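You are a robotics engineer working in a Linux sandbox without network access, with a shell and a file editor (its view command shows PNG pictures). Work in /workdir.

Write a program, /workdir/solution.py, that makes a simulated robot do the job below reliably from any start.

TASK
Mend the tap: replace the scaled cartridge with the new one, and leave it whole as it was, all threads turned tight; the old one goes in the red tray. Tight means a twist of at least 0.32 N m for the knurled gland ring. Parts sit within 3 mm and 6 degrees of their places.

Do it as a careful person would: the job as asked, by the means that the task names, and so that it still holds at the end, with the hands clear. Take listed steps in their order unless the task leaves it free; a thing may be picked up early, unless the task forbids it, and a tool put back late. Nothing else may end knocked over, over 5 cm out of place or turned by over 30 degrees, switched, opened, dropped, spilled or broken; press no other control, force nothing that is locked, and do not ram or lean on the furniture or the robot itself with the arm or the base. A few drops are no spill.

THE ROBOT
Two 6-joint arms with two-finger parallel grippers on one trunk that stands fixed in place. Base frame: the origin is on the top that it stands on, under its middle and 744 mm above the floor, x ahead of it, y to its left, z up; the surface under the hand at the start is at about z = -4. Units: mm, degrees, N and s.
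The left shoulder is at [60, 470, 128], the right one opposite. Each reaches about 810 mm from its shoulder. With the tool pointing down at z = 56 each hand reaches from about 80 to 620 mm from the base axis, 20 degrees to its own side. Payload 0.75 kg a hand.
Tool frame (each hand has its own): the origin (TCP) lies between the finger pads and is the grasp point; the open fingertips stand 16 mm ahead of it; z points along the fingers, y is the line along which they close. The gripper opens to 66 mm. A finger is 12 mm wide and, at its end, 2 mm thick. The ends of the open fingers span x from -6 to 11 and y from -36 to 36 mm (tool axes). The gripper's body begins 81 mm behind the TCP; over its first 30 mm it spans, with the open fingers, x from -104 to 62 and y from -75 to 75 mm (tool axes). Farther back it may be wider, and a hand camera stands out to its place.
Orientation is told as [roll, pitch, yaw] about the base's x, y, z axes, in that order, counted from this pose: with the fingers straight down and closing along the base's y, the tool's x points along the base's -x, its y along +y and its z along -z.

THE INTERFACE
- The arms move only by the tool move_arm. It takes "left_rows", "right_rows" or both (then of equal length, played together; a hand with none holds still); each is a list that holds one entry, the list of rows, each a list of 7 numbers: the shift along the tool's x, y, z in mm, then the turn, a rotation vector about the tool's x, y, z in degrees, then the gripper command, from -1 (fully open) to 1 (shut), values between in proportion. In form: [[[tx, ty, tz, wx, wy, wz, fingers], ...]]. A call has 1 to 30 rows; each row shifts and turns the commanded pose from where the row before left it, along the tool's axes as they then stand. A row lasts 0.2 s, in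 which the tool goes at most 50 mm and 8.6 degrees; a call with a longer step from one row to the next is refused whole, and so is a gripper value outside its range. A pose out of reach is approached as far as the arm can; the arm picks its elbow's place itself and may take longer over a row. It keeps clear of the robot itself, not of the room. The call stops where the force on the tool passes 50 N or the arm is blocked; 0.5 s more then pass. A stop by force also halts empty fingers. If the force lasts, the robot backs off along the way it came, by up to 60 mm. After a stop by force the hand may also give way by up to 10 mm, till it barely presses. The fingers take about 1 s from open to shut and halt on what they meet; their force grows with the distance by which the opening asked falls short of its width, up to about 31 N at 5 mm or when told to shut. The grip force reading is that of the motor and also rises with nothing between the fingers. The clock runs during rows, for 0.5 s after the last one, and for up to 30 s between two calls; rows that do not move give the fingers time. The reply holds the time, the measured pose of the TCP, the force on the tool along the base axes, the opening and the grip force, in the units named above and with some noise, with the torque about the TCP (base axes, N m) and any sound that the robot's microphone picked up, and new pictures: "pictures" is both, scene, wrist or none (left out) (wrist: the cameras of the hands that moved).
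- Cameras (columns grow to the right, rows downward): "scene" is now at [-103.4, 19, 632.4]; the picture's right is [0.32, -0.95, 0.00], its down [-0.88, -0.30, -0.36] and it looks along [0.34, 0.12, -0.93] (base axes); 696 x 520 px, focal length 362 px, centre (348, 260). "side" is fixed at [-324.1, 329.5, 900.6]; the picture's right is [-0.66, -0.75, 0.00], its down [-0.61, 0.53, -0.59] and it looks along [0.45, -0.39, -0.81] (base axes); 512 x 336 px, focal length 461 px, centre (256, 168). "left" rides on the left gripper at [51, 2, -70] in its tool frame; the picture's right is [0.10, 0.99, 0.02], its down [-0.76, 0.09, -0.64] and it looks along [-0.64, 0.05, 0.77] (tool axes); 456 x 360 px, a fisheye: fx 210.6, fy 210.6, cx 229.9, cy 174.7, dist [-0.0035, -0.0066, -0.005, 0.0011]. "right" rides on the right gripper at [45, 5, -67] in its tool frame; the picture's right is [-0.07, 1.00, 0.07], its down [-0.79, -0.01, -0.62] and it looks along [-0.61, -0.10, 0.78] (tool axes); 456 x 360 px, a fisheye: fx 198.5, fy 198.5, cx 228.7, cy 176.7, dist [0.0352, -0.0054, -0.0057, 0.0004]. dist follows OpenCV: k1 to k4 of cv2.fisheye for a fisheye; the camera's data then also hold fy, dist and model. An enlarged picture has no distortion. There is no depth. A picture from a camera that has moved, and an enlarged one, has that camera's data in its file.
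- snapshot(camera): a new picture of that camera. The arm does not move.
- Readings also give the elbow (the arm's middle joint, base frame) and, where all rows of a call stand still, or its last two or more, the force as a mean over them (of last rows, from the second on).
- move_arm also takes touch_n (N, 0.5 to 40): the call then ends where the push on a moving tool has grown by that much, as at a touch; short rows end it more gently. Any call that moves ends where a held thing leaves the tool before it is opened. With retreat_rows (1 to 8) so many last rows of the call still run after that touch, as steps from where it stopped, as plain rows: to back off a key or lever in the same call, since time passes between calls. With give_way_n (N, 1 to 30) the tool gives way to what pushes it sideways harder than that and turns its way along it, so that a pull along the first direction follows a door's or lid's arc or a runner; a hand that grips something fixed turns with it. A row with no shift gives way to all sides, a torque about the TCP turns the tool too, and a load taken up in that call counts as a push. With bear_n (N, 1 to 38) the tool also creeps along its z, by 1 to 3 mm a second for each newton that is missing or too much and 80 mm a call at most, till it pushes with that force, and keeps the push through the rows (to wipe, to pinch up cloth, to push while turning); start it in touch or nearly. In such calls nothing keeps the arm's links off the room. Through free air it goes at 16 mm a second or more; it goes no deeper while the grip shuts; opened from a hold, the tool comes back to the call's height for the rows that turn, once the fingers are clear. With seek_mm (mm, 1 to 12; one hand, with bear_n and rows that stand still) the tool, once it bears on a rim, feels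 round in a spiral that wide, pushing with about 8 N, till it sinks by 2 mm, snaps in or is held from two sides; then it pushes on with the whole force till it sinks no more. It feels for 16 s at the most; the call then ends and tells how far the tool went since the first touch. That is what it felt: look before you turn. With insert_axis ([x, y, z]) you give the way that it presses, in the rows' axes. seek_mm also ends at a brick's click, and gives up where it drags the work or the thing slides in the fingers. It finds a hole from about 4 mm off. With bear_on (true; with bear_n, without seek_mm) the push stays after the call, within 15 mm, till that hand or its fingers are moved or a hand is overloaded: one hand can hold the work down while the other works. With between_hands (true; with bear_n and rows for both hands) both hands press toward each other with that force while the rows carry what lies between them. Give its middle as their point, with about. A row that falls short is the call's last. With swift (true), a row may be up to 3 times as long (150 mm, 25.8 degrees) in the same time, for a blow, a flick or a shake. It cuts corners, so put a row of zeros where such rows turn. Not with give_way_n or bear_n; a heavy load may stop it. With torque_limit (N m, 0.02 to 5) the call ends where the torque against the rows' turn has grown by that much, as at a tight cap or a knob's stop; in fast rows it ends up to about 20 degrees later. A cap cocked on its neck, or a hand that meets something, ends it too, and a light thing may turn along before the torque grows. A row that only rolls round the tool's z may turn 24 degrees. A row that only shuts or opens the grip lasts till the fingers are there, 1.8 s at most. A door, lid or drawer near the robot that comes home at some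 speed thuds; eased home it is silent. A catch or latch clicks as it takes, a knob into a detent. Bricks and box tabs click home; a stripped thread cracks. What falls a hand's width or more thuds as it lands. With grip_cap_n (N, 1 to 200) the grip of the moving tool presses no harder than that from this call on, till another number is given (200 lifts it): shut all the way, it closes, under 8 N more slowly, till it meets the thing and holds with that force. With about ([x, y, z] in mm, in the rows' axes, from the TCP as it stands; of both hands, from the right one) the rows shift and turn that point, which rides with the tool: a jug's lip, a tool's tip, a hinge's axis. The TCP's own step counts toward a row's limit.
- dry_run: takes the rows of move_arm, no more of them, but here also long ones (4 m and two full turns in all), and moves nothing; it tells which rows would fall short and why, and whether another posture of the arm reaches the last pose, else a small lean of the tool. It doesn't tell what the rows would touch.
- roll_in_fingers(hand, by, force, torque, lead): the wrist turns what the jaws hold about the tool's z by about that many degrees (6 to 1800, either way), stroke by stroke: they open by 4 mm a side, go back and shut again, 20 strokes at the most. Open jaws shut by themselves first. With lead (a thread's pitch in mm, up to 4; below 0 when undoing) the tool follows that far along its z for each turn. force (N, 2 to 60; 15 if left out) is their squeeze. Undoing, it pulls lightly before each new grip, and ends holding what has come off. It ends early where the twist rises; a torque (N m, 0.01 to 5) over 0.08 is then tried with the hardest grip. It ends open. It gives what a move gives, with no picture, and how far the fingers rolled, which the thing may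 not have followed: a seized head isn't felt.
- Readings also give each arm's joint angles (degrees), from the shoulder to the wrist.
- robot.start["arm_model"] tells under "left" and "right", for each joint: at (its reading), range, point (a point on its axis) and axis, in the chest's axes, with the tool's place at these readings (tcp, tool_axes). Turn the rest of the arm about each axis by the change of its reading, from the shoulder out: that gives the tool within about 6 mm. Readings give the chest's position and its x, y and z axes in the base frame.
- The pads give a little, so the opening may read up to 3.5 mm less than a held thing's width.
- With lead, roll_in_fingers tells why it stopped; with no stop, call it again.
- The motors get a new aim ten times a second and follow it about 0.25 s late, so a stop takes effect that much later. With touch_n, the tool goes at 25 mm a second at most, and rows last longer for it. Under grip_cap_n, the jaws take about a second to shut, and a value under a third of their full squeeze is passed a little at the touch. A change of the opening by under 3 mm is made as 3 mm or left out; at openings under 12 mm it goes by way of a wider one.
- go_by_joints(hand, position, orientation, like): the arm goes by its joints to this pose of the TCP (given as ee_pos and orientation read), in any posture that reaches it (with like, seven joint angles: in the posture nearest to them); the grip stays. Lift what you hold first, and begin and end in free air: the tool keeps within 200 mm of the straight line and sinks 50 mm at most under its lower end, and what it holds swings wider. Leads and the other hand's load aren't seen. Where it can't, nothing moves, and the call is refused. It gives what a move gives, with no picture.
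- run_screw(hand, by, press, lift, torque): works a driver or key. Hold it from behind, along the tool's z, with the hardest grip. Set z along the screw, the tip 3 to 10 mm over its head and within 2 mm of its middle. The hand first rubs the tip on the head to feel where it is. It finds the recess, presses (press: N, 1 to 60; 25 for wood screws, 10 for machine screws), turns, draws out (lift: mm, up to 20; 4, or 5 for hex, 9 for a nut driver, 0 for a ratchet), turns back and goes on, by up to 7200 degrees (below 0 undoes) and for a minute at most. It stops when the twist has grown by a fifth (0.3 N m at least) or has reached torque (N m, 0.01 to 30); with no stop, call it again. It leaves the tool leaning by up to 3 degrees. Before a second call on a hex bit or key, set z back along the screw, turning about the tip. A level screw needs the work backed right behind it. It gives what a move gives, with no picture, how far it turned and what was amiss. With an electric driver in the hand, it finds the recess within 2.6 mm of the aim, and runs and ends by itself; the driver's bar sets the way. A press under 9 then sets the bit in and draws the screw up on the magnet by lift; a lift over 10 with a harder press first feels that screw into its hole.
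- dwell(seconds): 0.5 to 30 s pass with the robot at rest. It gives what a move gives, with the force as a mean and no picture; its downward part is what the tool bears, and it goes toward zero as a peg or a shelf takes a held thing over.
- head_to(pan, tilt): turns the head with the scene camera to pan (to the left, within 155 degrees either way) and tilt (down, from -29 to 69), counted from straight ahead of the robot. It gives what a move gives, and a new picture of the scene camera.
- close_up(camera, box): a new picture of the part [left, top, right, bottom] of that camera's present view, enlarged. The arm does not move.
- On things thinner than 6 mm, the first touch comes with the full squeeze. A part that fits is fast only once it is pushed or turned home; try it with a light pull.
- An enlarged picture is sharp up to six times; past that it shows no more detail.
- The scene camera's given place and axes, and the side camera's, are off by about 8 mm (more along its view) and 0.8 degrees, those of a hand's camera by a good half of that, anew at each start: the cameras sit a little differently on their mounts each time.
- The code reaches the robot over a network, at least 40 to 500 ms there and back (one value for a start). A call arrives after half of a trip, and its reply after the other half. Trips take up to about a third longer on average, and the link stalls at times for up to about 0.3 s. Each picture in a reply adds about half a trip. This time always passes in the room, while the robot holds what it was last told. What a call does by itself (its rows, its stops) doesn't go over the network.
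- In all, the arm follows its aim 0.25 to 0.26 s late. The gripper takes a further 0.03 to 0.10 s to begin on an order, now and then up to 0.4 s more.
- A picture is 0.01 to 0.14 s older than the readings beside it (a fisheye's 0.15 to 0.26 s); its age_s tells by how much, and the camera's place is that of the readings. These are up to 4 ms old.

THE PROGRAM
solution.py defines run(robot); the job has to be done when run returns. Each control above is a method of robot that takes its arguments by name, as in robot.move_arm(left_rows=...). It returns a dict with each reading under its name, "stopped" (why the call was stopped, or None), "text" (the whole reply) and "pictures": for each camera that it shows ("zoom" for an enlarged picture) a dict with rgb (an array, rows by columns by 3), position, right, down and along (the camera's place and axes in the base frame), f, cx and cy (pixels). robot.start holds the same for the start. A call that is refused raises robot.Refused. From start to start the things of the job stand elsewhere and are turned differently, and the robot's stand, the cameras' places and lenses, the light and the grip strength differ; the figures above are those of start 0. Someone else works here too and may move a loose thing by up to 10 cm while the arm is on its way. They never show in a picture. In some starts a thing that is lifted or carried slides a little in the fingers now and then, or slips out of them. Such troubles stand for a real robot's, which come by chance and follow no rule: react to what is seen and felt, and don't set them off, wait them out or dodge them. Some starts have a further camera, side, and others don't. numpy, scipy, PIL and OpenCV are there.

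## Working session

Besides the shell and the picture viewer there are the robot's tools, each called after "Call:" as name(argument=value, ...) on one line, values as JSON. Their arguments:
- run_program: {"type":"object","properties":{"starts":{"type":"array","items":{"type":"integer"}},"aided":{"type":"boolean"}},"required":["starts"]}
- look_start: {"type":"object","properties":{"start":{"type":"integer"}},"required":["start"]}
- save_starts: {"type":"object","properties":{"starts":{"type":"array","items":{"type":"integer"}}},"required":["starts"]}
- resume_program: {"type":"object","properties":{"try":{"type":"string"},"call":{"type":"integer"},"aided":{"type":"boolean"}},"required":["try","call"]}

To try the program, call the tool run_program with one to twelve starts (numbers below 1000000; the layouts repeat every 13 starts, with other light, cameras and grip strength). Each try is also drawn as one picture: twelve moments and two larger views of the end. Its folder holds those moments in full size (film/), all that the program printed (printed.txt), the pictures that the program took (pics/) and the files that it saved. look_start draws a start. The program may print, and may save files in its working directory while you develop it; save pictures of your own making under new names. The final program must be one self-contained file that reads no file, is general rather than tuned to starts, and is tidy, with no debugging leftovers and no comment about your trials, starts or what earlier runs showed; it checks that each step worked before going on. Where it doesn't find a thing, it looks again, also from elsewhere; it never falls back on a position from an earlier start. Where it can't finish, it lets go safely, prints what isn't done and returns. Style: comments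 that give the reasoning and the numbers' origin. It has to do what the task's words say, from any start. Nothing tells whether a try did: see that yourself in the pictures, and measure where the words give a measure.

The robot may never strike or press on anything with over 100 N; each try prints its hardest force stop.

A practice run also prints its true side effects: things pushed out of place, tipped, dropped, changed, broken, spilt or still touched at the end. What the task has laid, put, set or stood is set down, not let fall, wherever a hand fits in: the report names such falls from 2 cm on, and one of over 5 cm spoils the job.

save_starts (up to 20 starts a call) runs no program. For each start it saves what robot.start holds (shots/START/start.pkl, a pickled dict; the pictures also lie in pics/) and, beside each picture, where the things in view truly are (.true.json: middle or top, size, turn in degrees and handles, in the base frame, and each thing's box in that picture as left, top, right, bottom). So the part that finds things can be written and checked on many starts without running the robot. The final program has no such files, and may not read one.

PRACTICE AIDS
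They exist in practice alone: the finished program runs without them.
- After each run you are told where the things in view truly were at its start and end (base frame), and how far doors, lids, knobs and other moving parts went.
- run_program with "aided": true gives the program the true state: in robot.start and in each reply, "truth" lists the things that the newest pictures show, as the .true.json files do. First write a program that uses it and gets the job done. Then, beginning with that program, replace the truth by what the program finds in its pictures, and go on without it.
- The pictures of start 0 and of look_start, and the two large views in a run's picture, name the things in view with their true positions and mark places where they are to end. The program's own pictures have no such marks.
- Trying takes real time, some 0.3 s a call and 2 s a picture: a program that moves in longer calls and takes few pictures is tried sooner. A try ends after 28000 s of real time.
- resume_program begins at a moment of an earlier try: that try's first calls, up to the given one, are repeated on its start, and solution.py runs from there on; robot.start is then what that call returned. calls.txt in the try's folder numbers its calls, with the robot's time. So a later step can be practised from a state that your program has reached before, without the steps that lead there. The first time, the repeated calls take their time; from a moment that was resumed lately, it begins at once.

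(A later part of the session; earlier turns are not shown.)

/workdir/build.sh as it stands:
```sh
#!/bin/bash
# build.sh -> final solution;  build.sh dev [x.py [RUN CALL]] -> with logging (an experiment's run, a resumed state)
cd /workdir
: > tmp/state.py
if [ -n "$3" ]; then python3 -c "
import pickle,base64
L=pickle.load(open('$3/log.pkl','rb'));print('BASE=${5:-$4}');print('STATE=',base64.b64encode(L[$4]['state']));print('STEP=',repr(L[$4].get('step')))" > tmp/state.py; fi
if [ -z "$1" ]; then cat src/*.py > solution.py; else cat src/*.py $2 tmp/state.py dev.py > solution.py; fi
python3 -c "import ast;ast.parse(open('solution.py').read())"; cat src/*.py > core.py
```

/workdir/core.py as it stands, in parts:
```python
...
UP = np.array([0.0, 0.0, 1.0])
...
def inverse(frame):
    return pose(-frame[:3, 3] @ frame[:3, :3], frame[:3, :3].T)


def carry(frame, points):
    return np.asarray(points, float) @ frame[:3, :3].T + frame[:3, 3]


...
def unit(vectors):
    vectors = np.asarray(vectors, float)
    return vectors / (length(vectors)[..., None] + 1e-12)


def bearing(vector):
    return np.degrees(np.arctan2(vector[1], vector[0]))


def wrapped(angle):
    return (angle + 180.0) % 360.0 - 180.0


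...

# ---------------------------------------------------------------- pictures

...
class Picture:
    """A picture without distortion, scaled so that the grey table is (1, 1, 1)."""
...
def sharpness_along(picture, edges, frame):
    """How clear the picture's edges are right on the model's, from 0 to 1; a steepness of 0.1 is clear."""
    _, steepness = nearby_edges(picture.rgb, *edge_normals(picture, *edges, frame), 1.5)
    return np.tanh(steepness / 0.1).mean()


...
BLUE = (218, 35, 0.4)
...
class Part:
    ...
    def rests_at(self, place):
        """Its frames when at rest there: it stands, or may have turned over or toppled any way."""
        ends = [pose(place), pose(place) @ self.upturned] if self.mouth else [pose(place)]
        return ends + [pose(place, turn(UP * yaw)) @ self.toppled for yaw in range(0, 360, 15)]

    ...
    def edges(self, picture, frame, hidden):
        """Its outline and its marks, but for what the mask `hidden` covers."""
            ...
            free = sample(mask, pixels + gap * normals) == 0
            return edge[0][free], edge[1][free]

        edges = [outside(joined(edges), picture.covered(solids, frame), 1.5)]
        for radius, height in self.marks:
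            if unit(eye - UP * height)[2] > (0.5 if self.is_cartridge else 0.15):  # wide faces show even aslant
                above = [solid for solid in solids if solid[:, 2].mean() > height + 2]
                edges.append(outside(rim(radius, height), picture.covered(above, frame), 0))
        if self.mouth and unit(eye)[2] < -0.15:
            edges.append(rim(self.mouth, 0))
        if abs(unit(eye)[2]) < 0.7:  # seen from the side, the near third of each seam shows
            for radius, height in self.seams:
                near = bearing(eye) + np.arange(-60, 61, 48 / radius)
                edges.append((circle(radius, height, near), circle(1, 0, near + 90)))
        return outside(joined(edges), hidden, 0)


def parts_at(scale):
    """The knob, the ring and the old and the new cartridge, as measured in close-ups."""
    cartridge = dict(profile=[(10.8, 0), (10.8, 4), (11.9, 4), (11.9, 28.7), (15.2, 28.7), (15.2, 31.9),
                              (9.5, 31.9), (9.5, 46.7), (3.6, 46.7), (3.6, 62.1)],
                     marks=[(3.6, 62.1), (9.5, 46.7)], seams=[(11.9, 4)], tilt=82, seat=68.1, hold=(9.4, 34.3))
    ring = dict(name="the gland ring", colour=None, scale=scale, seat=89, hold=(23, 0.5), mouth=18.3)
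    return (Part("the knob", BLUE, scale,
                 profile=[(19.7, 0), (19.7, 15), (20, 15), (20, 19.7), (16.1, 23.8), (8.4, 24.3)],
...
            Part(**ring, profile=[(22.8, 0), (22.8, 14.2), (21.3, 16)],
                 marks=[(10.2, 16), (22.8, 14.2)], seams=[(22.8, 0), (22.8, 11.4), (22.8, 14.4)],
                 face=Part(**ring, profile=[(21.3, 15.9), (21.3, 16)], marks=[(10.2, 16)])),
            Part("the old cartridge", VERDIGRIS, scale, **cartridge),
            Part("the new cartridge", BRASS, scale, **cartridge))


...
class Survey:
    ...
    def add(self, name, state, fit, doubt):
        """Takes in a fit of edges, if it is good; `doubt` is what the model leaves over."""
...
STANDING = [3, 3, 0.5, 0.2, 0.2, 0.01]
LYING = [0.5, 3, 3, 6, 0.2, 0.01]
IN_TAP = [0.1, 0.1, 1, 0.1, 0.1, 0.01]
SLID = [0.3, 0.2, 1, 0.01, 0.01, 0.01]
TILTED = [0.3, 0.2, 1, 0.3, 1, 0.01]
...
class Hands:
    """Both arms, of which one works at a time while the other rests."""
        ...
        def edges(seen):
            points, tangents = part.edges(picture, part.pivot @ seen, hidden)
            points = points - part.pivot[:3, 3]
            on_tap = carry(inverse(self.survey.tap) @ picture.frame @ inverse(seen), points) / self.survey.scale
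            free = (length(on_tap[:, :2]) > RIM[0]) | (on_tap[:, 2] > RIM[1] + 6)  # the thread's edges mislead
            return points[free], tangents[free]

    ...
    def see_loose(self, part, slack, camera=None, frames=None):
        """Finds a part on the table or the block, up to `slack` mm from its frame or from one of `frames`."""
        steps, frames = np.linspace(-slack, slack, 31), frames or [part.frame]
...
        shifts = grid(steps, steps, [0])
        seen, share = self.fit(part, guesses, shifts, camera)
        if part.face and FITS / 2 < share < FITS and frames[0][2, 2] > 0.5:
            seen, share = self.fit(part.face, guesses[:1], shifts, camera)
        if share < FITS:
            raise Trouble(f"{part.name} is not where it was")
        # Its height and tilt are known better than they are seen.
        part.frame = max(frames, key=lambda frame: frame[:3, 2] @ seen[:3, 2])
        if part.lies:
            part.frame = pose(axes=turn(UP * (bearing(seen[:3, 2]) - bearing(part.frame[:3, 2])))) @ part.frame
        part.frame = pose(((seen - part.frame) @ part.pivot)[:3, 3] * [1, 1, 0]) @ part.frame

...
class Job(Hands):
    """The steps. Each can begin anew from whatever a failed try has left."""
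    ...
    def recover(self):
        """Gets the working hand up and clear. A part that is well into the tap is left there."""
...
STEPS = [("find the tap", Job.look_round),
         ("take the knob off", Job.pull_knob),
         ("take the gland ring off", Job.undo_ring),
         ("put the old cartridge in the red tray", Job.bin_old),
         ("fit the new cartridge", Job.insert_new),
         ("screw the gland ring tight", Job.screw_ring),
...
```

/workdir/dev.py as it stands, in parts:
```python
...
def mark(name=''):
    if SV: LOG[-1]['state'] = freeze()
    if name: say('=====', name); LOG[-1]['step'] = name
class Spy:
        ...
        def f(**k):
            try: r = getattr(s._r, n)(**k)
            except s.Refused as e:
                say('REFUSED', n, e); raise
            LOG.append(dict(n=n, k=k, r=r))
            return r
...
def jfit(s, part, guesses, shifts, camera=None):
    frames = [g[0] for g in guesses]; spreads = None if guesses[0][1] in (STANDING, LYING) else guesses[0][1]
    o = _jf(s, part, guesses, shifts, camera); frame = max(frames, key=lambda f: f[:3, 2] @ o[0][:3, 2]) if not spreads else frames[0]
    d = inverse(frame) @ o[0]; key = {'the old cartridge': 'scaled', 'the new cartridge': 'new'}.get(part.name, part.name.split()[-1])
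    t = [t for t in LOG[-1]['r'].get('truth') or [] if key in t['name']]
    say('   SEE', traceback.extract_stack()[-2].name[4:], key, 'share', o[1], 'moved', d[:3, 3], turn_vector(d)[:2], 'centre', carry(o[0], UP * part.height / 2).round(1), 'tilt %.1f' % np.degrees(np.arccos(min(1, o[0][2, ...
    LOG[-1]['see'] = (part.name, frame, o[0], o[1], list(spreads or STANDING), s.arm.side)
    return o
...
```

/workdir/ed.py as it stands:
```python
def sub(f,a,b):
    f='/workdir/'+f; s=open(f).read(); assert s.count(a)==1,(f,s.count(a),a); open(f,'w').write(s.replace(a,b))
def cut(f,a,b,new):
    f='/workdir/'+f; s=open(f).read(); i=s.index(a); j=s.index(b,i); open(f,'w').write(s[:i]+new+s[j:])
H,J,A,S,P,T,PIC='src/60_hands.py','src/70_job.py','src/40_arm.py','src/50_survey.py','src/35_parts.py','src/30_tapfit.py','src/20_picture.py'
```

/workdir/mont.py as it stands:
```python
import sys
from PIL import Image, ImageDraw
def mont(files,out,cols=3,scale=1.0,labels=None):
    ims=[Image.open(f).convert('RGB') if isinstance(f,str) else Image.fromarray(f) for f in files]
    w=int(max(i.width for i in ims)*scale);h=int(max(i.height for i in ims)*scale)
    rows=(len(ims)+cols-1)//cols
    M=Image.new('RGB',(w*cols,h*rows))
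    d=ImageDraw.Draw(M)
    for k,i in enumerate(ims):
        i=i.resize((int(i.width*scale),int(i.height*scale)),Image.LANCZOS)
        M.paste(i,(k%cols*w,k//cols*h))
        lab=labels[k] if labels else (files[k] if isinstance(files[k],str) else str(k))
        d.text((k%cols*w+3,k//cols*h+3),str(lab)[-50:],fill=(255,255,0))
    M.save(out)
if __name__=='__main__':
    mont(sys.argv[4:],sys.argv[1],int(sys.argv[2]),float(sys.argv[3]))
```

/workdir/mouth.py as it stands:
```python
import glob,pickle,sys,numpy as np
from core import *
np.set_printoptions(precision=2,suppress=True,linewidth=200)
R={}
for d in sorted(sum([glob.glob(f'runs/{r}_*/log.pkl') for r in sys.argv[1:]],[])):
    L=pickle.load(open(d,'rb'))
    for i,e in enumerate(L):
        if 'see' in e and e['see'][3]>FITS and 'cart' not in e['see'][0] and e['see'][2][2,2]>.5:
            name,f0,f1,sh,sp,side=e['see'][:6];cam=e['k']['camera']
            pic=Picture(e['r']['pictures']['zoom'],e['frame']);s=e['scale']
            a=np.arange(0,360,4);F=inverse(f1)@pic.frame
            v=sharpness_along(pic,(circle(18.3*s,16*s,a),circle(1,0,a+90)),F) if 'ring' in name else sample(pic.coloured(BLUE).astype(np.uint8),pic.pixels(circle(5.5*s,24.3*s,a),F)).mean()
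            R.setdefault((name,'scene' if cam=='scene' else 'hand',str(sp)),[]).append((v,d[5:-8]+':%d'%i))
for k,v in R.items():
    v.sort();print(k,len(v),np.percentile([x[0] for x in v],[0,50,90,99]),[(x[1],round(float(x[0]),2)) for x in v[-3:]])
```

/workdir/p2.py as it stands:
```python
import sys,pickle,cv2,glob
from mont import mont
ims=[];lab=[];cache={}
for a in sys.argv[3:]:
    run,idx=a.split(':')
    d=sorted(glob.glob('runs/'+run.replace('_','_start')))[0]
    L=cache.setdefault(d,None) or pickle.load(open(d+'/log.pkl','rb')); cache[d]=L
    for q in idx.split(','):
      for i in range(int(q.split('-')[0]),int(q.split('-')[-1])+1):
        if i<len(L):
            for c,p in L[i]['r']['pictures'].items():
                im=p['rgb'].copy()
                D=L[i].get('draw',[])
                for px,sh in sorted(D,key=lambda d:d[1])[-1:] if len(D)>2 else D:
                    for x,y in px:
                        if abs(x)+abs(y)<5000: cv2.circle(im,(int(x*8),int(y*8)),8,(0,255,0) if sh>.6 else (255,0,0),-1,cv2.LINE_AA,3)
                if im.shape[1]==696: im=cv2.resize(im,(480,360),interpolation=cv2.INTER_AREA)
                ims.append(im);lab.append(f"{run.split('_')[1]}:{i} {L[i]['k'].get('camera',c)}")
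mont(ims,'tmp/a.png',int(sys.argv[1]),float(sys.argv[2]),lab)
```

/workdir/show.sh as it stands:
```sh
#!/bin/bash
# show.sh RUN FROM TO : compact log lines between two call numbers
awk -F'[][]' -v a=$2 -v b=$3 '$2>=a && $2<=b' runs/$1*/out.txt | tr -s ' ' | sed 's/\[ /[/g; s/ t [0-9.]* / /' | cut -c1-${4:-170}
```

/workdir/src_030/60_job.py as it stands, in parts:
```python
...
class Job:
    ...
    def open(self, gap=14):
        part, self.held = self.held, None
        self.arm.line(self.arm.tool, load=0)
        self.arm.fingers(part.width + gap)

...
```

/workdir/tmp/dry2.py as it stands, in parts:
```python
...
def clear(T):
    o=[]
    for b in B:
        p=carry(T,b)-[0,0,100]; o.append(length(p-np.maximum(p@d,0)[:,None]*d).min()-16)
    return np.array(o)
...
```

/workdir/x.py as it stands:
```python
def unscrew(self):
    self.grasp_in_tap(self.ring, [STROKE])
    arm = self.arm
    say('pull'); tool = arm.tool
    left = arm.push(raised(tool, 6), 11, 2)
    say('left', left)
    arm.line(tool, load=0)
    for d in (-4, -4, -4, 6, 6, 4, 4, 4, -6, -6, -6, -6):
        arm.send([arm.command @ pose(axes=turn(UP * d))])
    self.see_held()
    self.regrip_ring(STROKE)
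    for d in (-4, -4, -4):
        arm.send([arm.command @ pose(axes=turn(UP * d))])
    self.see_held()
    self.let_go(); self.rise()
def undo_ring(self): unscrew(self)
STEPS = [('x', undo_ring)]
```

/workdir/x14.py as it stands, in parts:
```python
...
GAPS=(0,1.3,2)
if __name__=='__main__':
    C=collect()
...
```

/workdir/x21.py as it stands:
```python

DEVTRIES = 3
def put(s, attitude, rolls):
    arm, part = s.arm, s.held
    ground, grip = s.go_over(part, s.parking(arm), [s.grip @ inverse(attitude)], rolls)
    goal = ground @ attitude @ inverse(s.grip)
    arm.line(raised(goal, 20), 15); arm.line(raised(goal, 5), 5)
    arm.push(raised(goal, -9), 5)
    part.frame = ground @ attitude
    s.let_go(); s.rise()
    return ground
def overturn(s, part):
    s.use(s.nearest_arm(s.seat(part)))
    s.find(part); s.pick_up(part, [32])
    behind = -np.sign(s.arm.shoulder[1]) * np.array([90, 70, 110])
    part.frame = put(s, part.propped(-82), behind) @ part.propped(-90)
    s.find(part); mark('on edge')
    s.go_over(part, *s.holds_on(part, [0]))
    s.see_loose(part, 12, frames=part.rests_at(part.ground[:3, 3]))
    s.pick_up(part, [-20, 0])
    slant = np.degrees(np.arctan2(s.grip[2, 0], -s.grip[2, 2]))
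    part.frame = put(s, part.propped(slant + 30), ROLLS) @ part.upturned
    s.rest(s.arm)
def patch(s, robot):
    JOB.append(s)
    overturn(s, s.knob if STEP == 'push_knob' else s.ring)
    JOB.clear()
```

```bash
cd /workdir && ./show.sh 084 416 470 170 ; python3 p2.py 4 0.8 084_521177:458-470 062_144:333,344,808 064_228:229
```

```text
[418] r [206.7 -288.6 341.5] [0.5 -2.3 55.8] F [-6.5 -7.4 -13. ] Tz -0.02 w 65.9 0.0
[419] r [288. -386.9 338.8] [0.9 -1.8 23. ] F [-6.5 0. -6. ] Tz 0.0 w 65.9 0.2
[420] r [279.2 -391.8 335.5] [0.4 -1.1 19.2] F [10.9 2.8 9.4] Tz 0.08 w 65.9 0.0
[422] mouth facing 0.91 sharp 0.0 False
[422] SEE loose knob share 0.84 moved [-1.19 -1.46 0.63] [-0.07 -0.2 ] centre [74.8 -239.4 13.9] tilt 0.2 ([73.0, -237.0, 9.0], 0)
[423] r [277.8 -392.7 335. ] [0.1 -1. 19.2] F [9.2 2.5 6.4] Tz 0.06 w 62.1 0.0
[425] r [69.5 -231.9 181.8] [-0.1 32. 126.2] F [-1.2 1.9 7.8] Tz -0.14 w 62.1 0.1
[426] r [69.2 -231.9 91.9] [0. 31.7 125.7] F [-0.5 2.8 7.5] Tz -0.01 w 62.1 0.1
[427] mouth facing 1.0 sharp 0.0 False
[427] SEE loose knob share 1.0 moved [-0.78 -1.03 -1.55] [0.01 0.04] centre [76.1 -239.5 11.7] tilt 0.0 ([73.0, -237.0, 9.0], 0)
[428] r [70.8 -232.5 47.2] [-0.2 31.9 125.8] F [-1.8 3.3 6.9] Tz -0.15 w 62.1 0.1
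[429] mouth facing 1.0 sharp 0.0 False
[429] SEE loose knob share 0.99 moved [0.14 -0.38 -1.83] [-0.07 0.09] centre [76.3 -239.1 11.4] tilt 0.1 ([73.0, -237.0, 9.0], 0)
[430] r [72.2 -231.6 21.4] [-0.4 32. 125.7] F [-1.1 3.9 7.8] Tz -0.09 w 62.1 0.0
[431] r [72.4 -231.9 15.9] [-0. 32. 126.5] F [-0.8 3.7 6.9] Tz -0.04 w 62.1 0.0
[432] mouth facing 1.0 sharp 0.0 False
[432] SEE loose knob share 0.98 moved [0.21 -0.24 -1.87] [-0.02 0.15] centre [76.3 -238.8 11.4] tilt 0.2 ([73.0, -237.0, 9.0], 0)
[433] r [72.3 -233. 15.2] [0.1 32. 126.5] F [-0.6 3.5 5.2] Tz -0.04 w 40.2 31.2
[434] r [72. -234.7 26.5] [0.3 32.2 126.5] F [0.8 -1.6 -11.1] Tz 0.08 w 40.2 31.1
[435] mouth facing 1.0 sharp 0.0 False
[435] SEE held knob share 1.0 moved [-0.32 -0.11 -2.06] [0. 0.] centre [76.5 -240.7 22.5] tilt 0.3 ([73.0, -239.0, 20.0], 0)
[436] r [72.1 -236.5 183.5] [0.5 32.5 126.5] F [-1. -0.2 -10.3] Tz 0.03 w 40.2 31.4
[438] r [272.3 -390.8 335.4] [0.1 -0.8 19.9] F [8.9 5.7 6.3] Tz 0.05 w 40.2 31.1
[439] r [272.3 -390.9 335.4] [0.1 -0.8 19.9] F [8.8 3.7 9.2] Tz 0.05 w 40.2 30.3
[442] r [14.2 -243.6 237.1] [-23.1 -14.9 49.9] F [-1.5 -0.2 6.9] Tz -0.15 w 40.2 30.7
[443] r [74.1 -238.1 183.8] [-0.2 -49.8 -4.1] F [-1.1 1.2 6.2] Tz -0.18 w 40.2 30.9
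[444] r [75.8 -239.9 48.2] [-0.3 -49.7 -4.4] F [-3.7 2.3 7.1] Tz -0.23 w 40.2 30.5
[445] r [75.6 -237.2 33.7] [0. -50.2 -4.5] F [0.4 0.1 6.1] Tz -0.24 w 39.8 29.1
[446] r [74.9 -237. 32.1] [0.2 -49.8 -4.8] F [-0.3 3.1 3.6] Tz 0.0 w 39.8 29.9
[447] r [74.6 -236.8 30.3] [0.2 -50.1 -4.6] F [-0.9 3.6 6. ] Tz -0.19 w 39.8 30.2
[448] r [74.3 -236.5 28.9] [0.3 -49.9 -4.6] F [-3.6 3.4 6. ] Tz -0.16 w 39.8 30.0
[449] r [74.2 -237.3 26.8] [0.2 -49.9 -4.7] F [-2.4 3.1 6.4] Tz -0.16 w 39.7 29.4
[450] r [74.6 -236.9 26.5] [0.5 -50. -4.8] F [-4. 2.4 12.5] Tz -0.16 w 39.7 29.8
[451] r [74.6 -236.9 26.5] [0.6 -50. -4.9] F [-4.5 6.3 17.4] Tz -0.11 w 39.7 29.3
[452] r [74.7 -236.9 26.5] [0.6 -50. -4.9] F [-5.5 8. -0.5] Tz -0.09 w 39.7 29.7
[453] r [74.6 -236.9 26.5] [0.6 -50. -5. ] F [2.5 -3.9 -1.2] Tz 0.21 w 55.7 0.0
[454] r [74.3 -237.5 181.7] [0.4 -50. -4.8] F [-0.4 -1.1 -10.5] Tz 0.18 w 55.7 0.0
[456] r [73.5 -242.6 331.8] [0.1 -0.2 86.6] F [-0.4 5.2 -1.4] Tz 0.0 w 55.7 0.1
[457] r [273.8 -393.2 332.6] [0.1 -0.6 19.9] F [9.6 4. 10.5] Tz -0.07 w 55.7 0.0
[458] r [273.5 -393.5 332.7] [0.1 -0.5 19.9] F [-1. -1.9 -9. ] Tz 0.0 w 55.7 0.1
[460] mouth facing 0.9 sharp 1.0 True
[460] mouth facing -0.89 sharp 1.0 False
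[460] SEE loose knob share 0.15 moved [11.67 10.19 0.1 ] [0.01 -0.07] centre [68.6 -228. 53.4] tilt 179.9 ([72.0, -236.0, 16.0], 90)
[461] mouth facing 0.9 sharp 1.0 True
[461] mouth facing -0.9 sharp 1.0 False
[461] SEE loose knob share 0.57 moved [0.64 -0.39 3.6 ] [4.27 0.86] centre [72.7 -238.4 20.1] tilt 84.9 ([72.0, -236.0, 16.0], 90)
[461] ===== on edge
[463] r [70.9 -239. 184. ] [-0. 0.3 175.8] F [-0.2 11.9 5.6] Tz -0.03 w 55.7 0.1
[464] mouth facing 0.99 sharp 1.0 True
[464] mouth facing -0.99 sharp 1.0 False
[464] SEE loose knob share 0.18 moved [-6.66 -1.21 0.08] [0.06 -0.01] centre [79.4 -239.6 11.5] tilt 179.9 ([72.0, -236.0, 16.0], 90)
[464] Traceback (most recent call last):
[464] survey [132.94 -107.62 -0.91] 102.95 [0.4 0.05 10.79 -0.17 0.37 -0.16] [0.55 -1.56 7.04 0.04 0.44 0.35] [0.33 -0.4 0.49 -1.97 -1.68 0.4 ] [-3.3 6.18 -2.14 0.02 -0.3
[464] cpu 3.84
```

View /workdir/tmp/a.png

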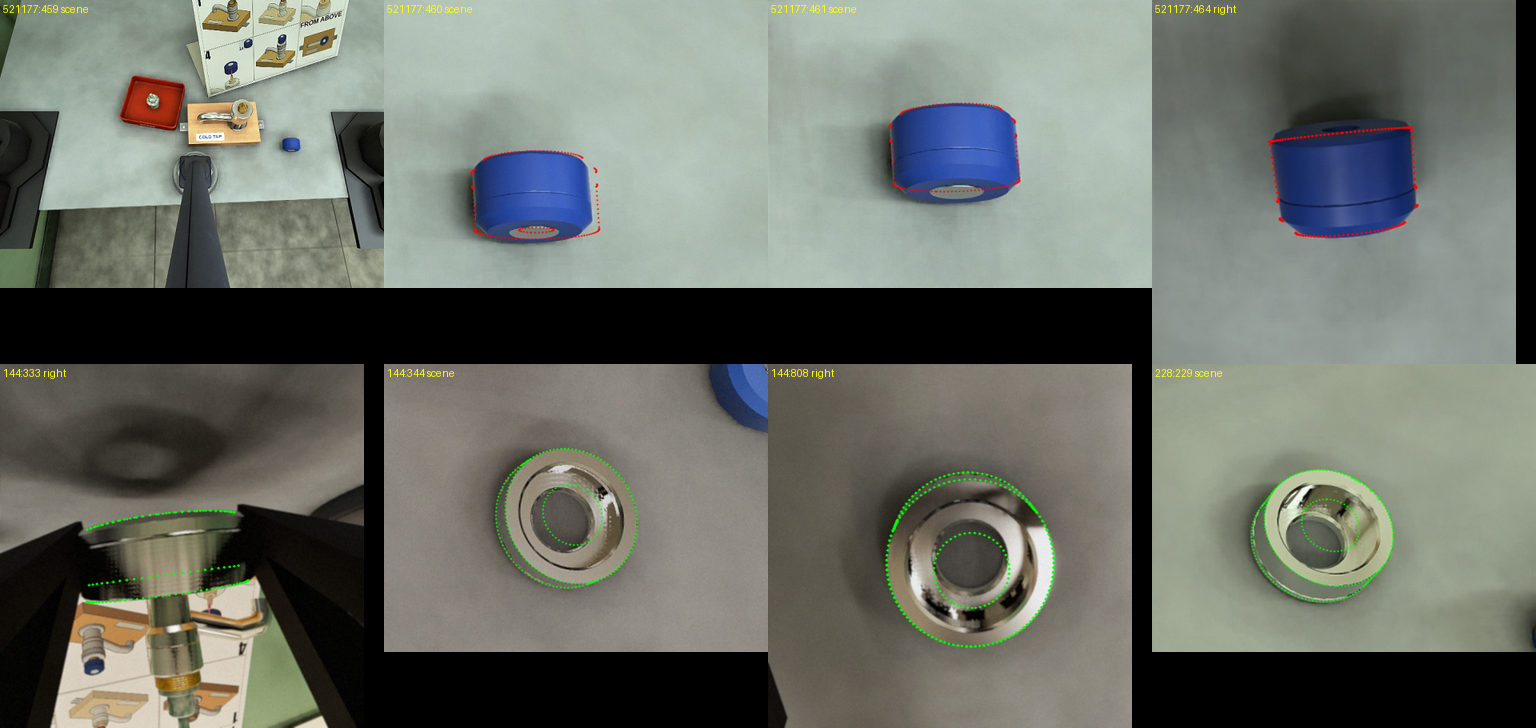

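```bash
cd /workdir && python3 - <<'E'
from ed import *
sub(P,'marks=[(8.5, 23.8)], seat=116.5, hold=(19.5, 2), tilt=84, mouth=5.5),','marks=[(8.5, 23.8)], seams=[(20, 15)], seat=116.5, hold=(19.5, 2), tilt=87, mouth=5.5),')
E
./build.sh; cat > off.py <<'E'
import glob,pickle,sys,types,numpy as np,core
from core import *
np.set_printoptions(precision=2,suppress=True,linewidth=200)
C={}
def trial(spec,change=None):
    run,i=spec.split(':');d=glob.glob('runs/'+run.replace('_','_start'))[0]
    if d not in C: C[d]=pickle.load(open(d+'/log.pkl','rb'))
    e=C[d][int(i)];name,f0,f1=e['see'][:3];cam=e['k']['camera']
    part=[p for p in parts_at(e['scale']) if p.name==name][0]
    if change: change(part)
    h=Hands.__new__(Hands);pic=Picture(e['r']['pictures']['zoom'],e['frame'])
    h.survey=types.SimpleNamespace(close_up=lambda *a:pic,tap=e['tap'],scale=e['scale'])
    sd=e['see'][5];h.arm=types.SimpleNamespace(side=sd,tool=e['tools'][sd],width=e['widths'][sd])
    c=carry(f1,UP*part.height/2);c[2]=e['tap'][2,3]
    out=[];f=Hands.fit
    def fit(*a,**k):
        o=f(h,*a,**k);out.append(round(float(o[1]),2));return o
    h.fit=fit
    try: h.see_loose(part,12,cam,part.rests_at(c))
    except Trouble: return spec,out,'FAIL'
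    return spec,out,'tilt %d dir %d'%(np.degrees(np.arccos(np.clip(part.frame[2,2],-1,1))),bearing(part.frame[:3,2])*part.lies),carry(part.frame,UP*part.height/2).round(1)
if __name__=='__main__':
    for s in sys.argv[1:]:
        for i in s.split(':')[1].split(','): print(*trial(s.split(':')[0]+':'+i))
E
python3 off.py 083_521177:460,467,470,475,477 084_521177:461,464 082_521177:361,366,375,377,380,407,411 062_144:344,769,775,808,810 064_228:229; sed -i "s/if 'see' in e and/if 'start144' not in d and 'start228' not in d and 'see' in e and/" mouth.py;  python3 mouth.py 05[4-9] 06[0-9] 072 078 | grep ring
```

```text
083_521177:460 [0.21] FAIL
083_521177:467 [0.26] FAIL
083_521177:470 [0.19] FAIL
083_521177:475 [0.27] FAIL
083_521177:477 [0.57] tilt 87 dir 176 [  76.9 -244.9   20. ]
084_521177:461 [0.69] tilt 87 dir 175 [  72.7 -238.2   20. ]
084_521177:464 [0.65] tilt 87 dir 175 [  74.5 -238.8   20. ]
082_521177:361 [0.75] tilt 180 dir 0 [  7.3 -93.3   7.4]
082_521177:366 [1.0] tilt 180 dir 0 [  9.3 -92.2   7.4]
082_521177:375 [0.99] tilt 180 dir 0 [  9.  -91.7   7.4]
082_521177:377 [0.9] tilt 180 dir 0 [  8.6 -91.5   7.4]
082_521177:380 [0.96] tilt 180 dir 0 [  8.5 -91.4   7.4]
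082_521177:407 [0.1] FAIL
082_521177:411 [0.77] tilt 90 dir 8 [  12.1 -144.    22.6]
062_144:344 [0.67] tilt 180 dir 0 [ -19.3 -158.     2.6]
062_144:769 [0.74] tilt 180 dir 0 [ -21.8 -157.1    2.6]
062_144:775 [0.83] tilt 180 dir 0 [ -23.1 -155.5    2.6]
062_144:808 [0.84] tilt 180 dir 0 [ 114.3 -281.1    2.6]
062_144:810 [0.85] tilt 180 dir 0 [ 114.  -281.     2.6]
064_228:229 [0.78] tilt 180 dir 0 [ 184.4 -260.7    8.5]
('the gland ring', 'scene', '[3, 3, 0.5, 0.2, 0.2, 0.01]') 91 [0.02 0.06 0.09 0.1 ] [('058_start223:321', 0.1), ('058_start233:312', 0.1), ('064_start223:172', 0.1)]
('the gland ring', 'hand', '[3, 3, 0.5, 0.2, 0.2, 0.01]') 269 [0.03 0.15 0.22 0.36] [('064_start227:200', 0.38), ('056_start204:356', 0.42), ('064_start224:170', 0.44)]
('the gland ring', 'hand', '[0.3, 0.2, 1, 0.01, 0.01, 0.01]') 1127 [0.1  0.21 0.28 0.37] [('072_start2005:425', 0.47), ('056_start204:359', 0.51), ('064_start224:223', 0.68)]
('the gland ring', 'hand', '[0.1, 0.1, 1, 0.1, 0.1, 0.01]') 70 [0.08 0.14 0.17 0.22] [('072_start2011:81', 0.2), ('055_start204:81', 0.22), ('057_start230:79', 0.23)]
```

```bash
cd /workdir && python3 - <<'E'
from ed import *
sub(P,'if self.mouth and unit(eye)[2] < -0.15:','if self.mouth and unit(eye)[2] < -0.7:')
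E
./build.sh; cat > off2.py <<'E'
from off import *
import core
_fe=core.fit_edges;G=[]
def fe(pic,im,edges,frame,*a):
    o=_fe(pic,im,edges,frame,*a)
    if o[2]: 
        F=pic.frame@inverse(o[0]);G.append((round(float(sharpness_along(pic,edges(o[0]),o[0])),2),round(float(o[2]),2),int(np.degrees(np.arccos(np.clip(F[2,2],-1,1)))),int(bearing(F[:3,2]))))
    return o
core.fit_edges=fe
for fr in (0.2,3):
  core.LYING[4]=fr
  for seams in (1,0):
    print('freedom',fr,'seams',seams)
    for s in sys.argv[1:]:
        for i in s.split(':')[1].split(','):
            def ch(p):
                if not seams and p.colour: p.seams=[]
            G.clear();o=trial(s.split(':')[0]+':'+i,ch);G.sort(reverse=True)
            print(*o[:3],G[0],next((g for g in G if abs(wrapped(g[3]-G[0][3]))>90),None))
E
python3 off2.py 083_521177:460,467,470,475,477 084_521177:461,464 082_521177:407,411
```

```text
freedom 0.2 seams 1
083_521177:460 [0.21] FAIL (0.73, 0.45, 85, 176) (0.47, 0.38, 87, -1)
083_521177:467 [0.26] FAIL (0.67, 0.51, 86, 177) (0.55, 0.54, 88, -2)
083_521177:470 [0.19] FAIL (0.73, 0.55, 85, 177) (0.44, 0.28, 87, -2)
083_521177:475 [0.66] tilt 87 dir 176 (0.85, 0.66, 86, 176) (0.51, 0.27, 179, -91)
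083_521177:477 [0.67] tilt 87 dir 176 (0.81, 0.67, 86, 176) (0.31, 0.25, 86, -4)
084_521177:461 [0.69] tilt 87 dir 175 (0.76, 0.69, 87, 175) (0.51, 0.32, 87, -2)
084_521177:464 [0.65] tilt 87 dir 175 (0.7, 0.65, 87, 175) (0.42, 0.33, 87, -3)
082_521177:407 [0.1] FAIL (0.62, 0.46, 89, 10) (0.45, 0.24, 90, -165)
082_521177:411 [0.77] tilt 90 dir 8 (0.71, 0.77, 90, 8) (0.53, 0.37, 90, -169)
freedom 0.2 seams 0
083_521177:460 [0.63] tilt 87 dir 177 (0.83, 0.63, 86, 177) (0.63, 0.53, 87, -1)
083_521177:467 [0.61] tilt 87 dir 177 (0.78, 0.61, 86, 177) (0.73, 0.72, 88, -2)
083_521177:470 [0.8] tilt 87 dir 177 (0.8, 0.8, 86, 177) (0.37, 0.19, 179, -49)
083_521177:475 [0.93] tilt 87 dir 176 (0.88, 0.93, 86, 176) (0.51, 0.27, 179, -91)
083_521177:477 [0.92] tilt 87 dir 176 (0.9, 0.92, 86, 176) None
084_521177:461 [0.69] tilt 87 dir 175 (0.83, 0.69, 87, 175) (0.68, 0.44, 87, -2)
084_521177:464 [0.19] FAIL (0.68, 0.5, 87, 174) (0.52, 0.44, 87, -2)
082_521177:407 [0.1] FAIL (0.62, 0.46, 89, 10) (0.45, 0.24, 90, -165)
082_521177:411 [0.77] tilt 90 dir 8 (0.71, 0.77, 90, 8) (0.53, 0.37, 90, -169)
freedom 3 seams 1
083_521177:460 [0.76] tilt 87 dir 176 (0.76, 0.76, 81, 176) (0.34, 0.21, 179, 40)
083_521177:467 [0.84] tilt 87 dir 176 (0.75, 0.84, 82, 176) None
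083_521177:470 [0.65] tilt 87 dir 177 (0.74, 0.65, 84, 177) (0.45, 0.5, 95, -2)
083_521177:475 [0.69] tilt 87 dir 177 (0.82, 0.69, 83, 177) (0.51, 0.27, 179, -91)
083_521177:477 [0.61] tilt 87 dir 176 (0.81, 0.61, 82, 176) (0.42, 0.32, 80, 0)
084_521177:461 [0.7] tilt 87 dir 175 (0.77, 0.7, 87, 175) (0.51, 0.35, 88, -2)
084_521177:464 [0.66] tilt 87 dir 176 (0.74, 0.66, 90, 176) (0.46, 0.46, 89, -3)
082_521177:407 [0.1] FAIL (0.62, 0.42, 88, 11) (0.46, 0.25, 90, -165)
082_521177:411 [0.77] tilt 90 dir 8 (0.71, 0.77, 90, 8) (0.56, 0.41, 91, -170)
freedom 3 seams 0
083_521177:460 [0.81] tilt 87 dir 176 (0.86, 0.81, 81, 176) (0.34, 0.21, 179, 40)
083_521177:467 [0.82] tilt 87 dir 176 (0.83, 0.82, 82, 176) None
083_521177:470 [0.79] tilt 87 dir 177 (0.77, 0.79, 85, 177) (0.37, 0.19, 179, -49)
083_521177:475 [0.91] tilt 87 dir 176 (0.87, 0.91, 85, 176) (0.51, 0.27, 179, -91)
083_521177:477 [0.88] tilt 87 dir 176 (0.88, 0.88, 85, 176) None
084_521177:461 [0.7] tilt 87 dir 175 (0.84, 0.7, 87, 175) (0.69, 0.49, 88, -2)
084_521177:464 [0.82] tilt 87 dir 176 (0.78, 0.82, 91, 176) (0.35, 0.19, 179, -40)
082_521177:407 [0.1] FAIL (0.62, 0.42, 88, 11) (0.46, 0.25, 90, -165)
082_521177:411 [0.77] tilt 90 dir 8 (0.71, 0.77, 90, 8) (0.56, 0.41, 91, -170)
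```

```bash
cd /workdir && python3 - <<'E'
from ed import *
sub(H,'''LYING = [0.5, 3, 3, 6, 0.2, 0.01]
''','''LYING = [0.5, 3, 3, 6, 0.2, 0.01]
ON_FACET = [0.5, 3, 3, 6, 3, 0.01]  # the knob has flats, and lies at 84 to 90 degrees
''')
sub(H,'''        guesses = [(frame, STANDING if abs(frame[2, 2]) > 0.5 else LYING) for frame in frames]
''','''        lying = ON_FACET if part.colour == BLUE else LYING
        guesses = [(frame, STANDING if abs(frame[2, 2]) > 0.5 else lying) for frame in frames]
''')
sub('dev.py','in (STANDING, LYING)','in (STANDING, LYING, ON_FACET)')
E
./build.sh dev x21.py runs/081_start521177 416
```

```text
(no output)
```

Call:
resume_program(try="081_start521177", call=416, aided=true)

```text
start 521177: the program ran to its end; ended at 1024 s after 240 calls; force stops 0; side effects: none; picture: runs/085_start521177/film.png
truly, at the start (base frame, mm): new cartridge middle [145.0, -345.0, 28.0], turned -105.0 degrees; knurled gland ring middle [130.0, -104.0, 96.0], turned -88.0 degrees; blue tap knob middle [130.0, -104.0, 129.0], turned -88.0 degrees; scaled cartridge middle [130.0, -104.0, 99.0], turned -88.0 degrees; red tray top [188.0, 110.0, -1.0], turned -100.0 degrees; leaflet middle [363.0, -194.0, 123.0], turned -70.0 degrees
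truly, at the end (base frame, mm): new cartridge middle [131.0, -104.0, 99.0], turned -82.0 degrees; knurled gland ring middle [130.0, -104.0, 96.0], turned 23.0 degrees; blue tap knob middle [130.0, -104.0, 129.0], turned -40.0 degrees; scaled cartridge middle [185.0, 109.0, 32.0], turned 87.0 degrees; red tray top [188.0, 110.0, -1.0], turned -100.0 degrees; leaflet middle [363.0, -194.0, 123.0], turned -70.0 degrees; red tray middle [188.0, 110.0, 10.0], turned -100.0 degrees
The tap is mended.
```

```bash
cd /workdir && ./show.sh 085 460 700 170 | grep "SEE\|=====\|TROUBLE" | sed 's/moved.*centre//'; python3 p2.py 6 0.5 085_521177:490-605
```

```text
[461] SEE loose knob share 0.18  [64.5 -222.1 52.8] tilt 179.9 ([74.0, -237.0, 16.0], 84)
[462] SEE loose knob share 0.77  [75.3 -238.9 20.2] tilt 81.3 ([74.0, -237.0, 16.0], 84)
[462] ===== on edge
[465] SEE loose knob share 0.63  [77.8 -239.9 19.9] tilt 84.4 ([74.0, -237.0, 16.0], 84)
[470] SEE loose knob share 0.7  [76.3 -239.6 17.8] tilt 83.4 ([74.0, -237.0, 16.0], 84)
[472] SEE loose knob share 0.65  [76.2 -239.2 17.7] tilt 82.4 ([74.0, -237.0, 16.0], 84)
[476] SEE loose knob share 0.72  [74.9 -238.8 16.8] tilt 85.3 ([74.0, -237.0, 16.0], 84)
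[479] SEE held knob share 0.68  [74.2 -239.8 26.4] tilt 86.8 ([74.0, -238.0, 26.0], 84)
[499] ===== push_knob
[502] SEE loose knob share 0.59  [66.4 -229.8 11.8] tilt 179.8 ([64.0, -228.0, 9.0], 180)
[506] SEE loose knob share 0.92  [68.1 -230.7 10. ] tilt 179.7 ([64.0, -228.0, 9.0], 180)
[511] SEE loose knob share 0.94  [67.9 -230.1 9. ] tilt 180.0 ([64.0, -228.0, 9.0], 180)
[513] SEE loose knob share 0.87  [68.1 -229.9 9. ] tilt 179.9 ([64.0, -228.0, 9.0], 180)
[516] SEE loose knob share 0.89  [67.9 -229.7 9.1] tilt 179.9 ([64.0, -228.0, 9.0], 180)
[519] SEE held knob share 0.85  [69.1 -231.5 18.9] tilt 179.6 ([66.0, -229.0, 19.0], 180)
[530] SEE held knob share 0.85  [72.6 -233.3 40. ] tilt 98.3 ([67.0, -232.0, 39.0], 99)
[546] SEE loose knob share 0.16  [61.8 -235.1 11.4] tilt 179.9 ([59.0, -232.0, 16.0], 84)
[547] SEE loose knob share 0.18  [61.9 -235. 11.6] tilt 179.9 ([59.0, -232.0, 16.0], 84)
[548] SEE loose knob share 0.14  [303.2 -102.4 11.4] tilt 0.0 ([59.0, -232.0, 16.0], 84)
[553] SEE loose knob share 0.74  [63.6 -235.3 19.8] tilt 79.8 ([59.0, -232.0, 16.0], 84)
[557] SEE loose knob share 0.73  [61.7 -235.2 17.7] tilt 83.7 ([59.0, -232.0, 16.0], 84)
[563] SEE loose knob share 0.69  [61.6 -234.5 18. ] tilt 80.7 ([59.0, -232.0, 16.0], 84)
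[565] SEE loose knob share 0.75  [61.6 -234.5 17.9] tilt 80.8 ([59.0, -232.0, 16.0], 84)
[569] SEE loose knob share 0.71  [61.3 -234.4 17.1] tilt 82.2 ([59.0, -232.0, 16.0], 84)
[572] SEE held knob share 0.75  [61.9 -235.9 27.7] tilt 82.0 ([60.0, -233.0, 27.0], 84)
[583] SEE held knob share 0.58  [77.3 -234.9 35. ] tilt 11.4 ([73.0, -233.0, 33.0], 12)
[600] SEE loose knob share 0.89  [75.4 -237. 12.4] tilt 0.3 ([73.0, -234.0, 9.0], 0)
[606] SEE loose knob share 0.89  [75.7 -236.8 10.2] tilt 0.2 ([73.0, -234.0, 9.0], 0)
[608] SEE loose knob share 0.92  [75.7 -236.7 10.1] tilt 0.2 ([73.0, -234.0, 9.0], 0)
[611] SEE loose knob share 0.93  [75.5 -236.4 10. ] tilt 0.0 ([73.0, -234.0, 9.0], 0)
[614] SEE held knob share 0.94  [75.2 -237.8 19.9] tilt 0.8 ([73.0, -236.0, 19.0], 1)
[619] SEE held knob share 0.8  [133. -107.5 177.2] tilt 0.3 ([131.0, -104.0, 174.0], 0)
[621] SEE held knob share 0.76  [133. -107.8 157.8] tilt 0.2 ([131.0, -104.0, 155.0], 0)
[651] ===== check_tray
[655] ===== withdraw
```

View /workdir/tmp/a.png

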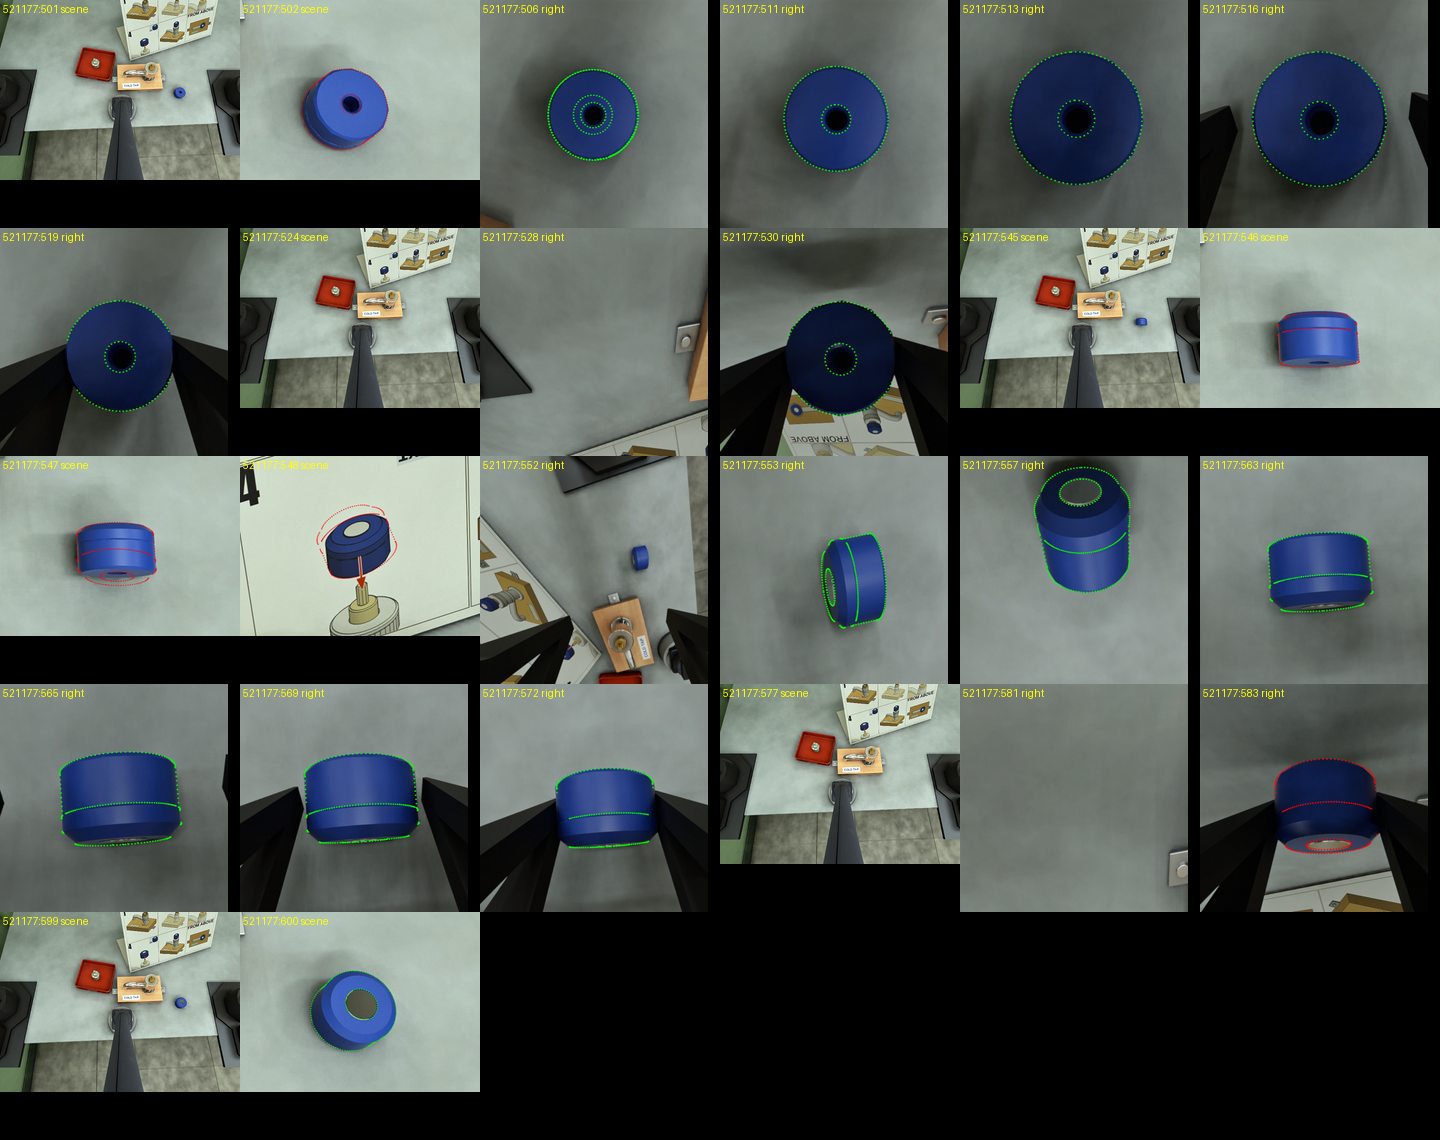

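```bash
cd /workdir && python3 - <<'E'
s=open('x21.py').read()
s=s[:s.index('def patch')].replace('DEVTRIES = 3','DEVTRIES = 5')
s+='''
DONE = set()
def with_overturn(step, key):
    def f(job):
        if key not in DONE:
            DONE.add(key)
            try: overturn(job, getattr(job, key))
            except Trouble as e:
                print('(overturn:', e, ')'); job.recover()
            mark(step.__name__)
        step(job)
    f.__name__ = step.__name__
    return f
STEPS[5] = (STEPS[5][0], with_overturn(Job.screw_ring, 'ring'))
STEPS[6] = (STEPS[6][0], with_overturn(Job.push_knob, 'knob'))
'''
open('x22.py','w').write(s)
E
./build.sh dev x22.py
```

```text
(no output)
```

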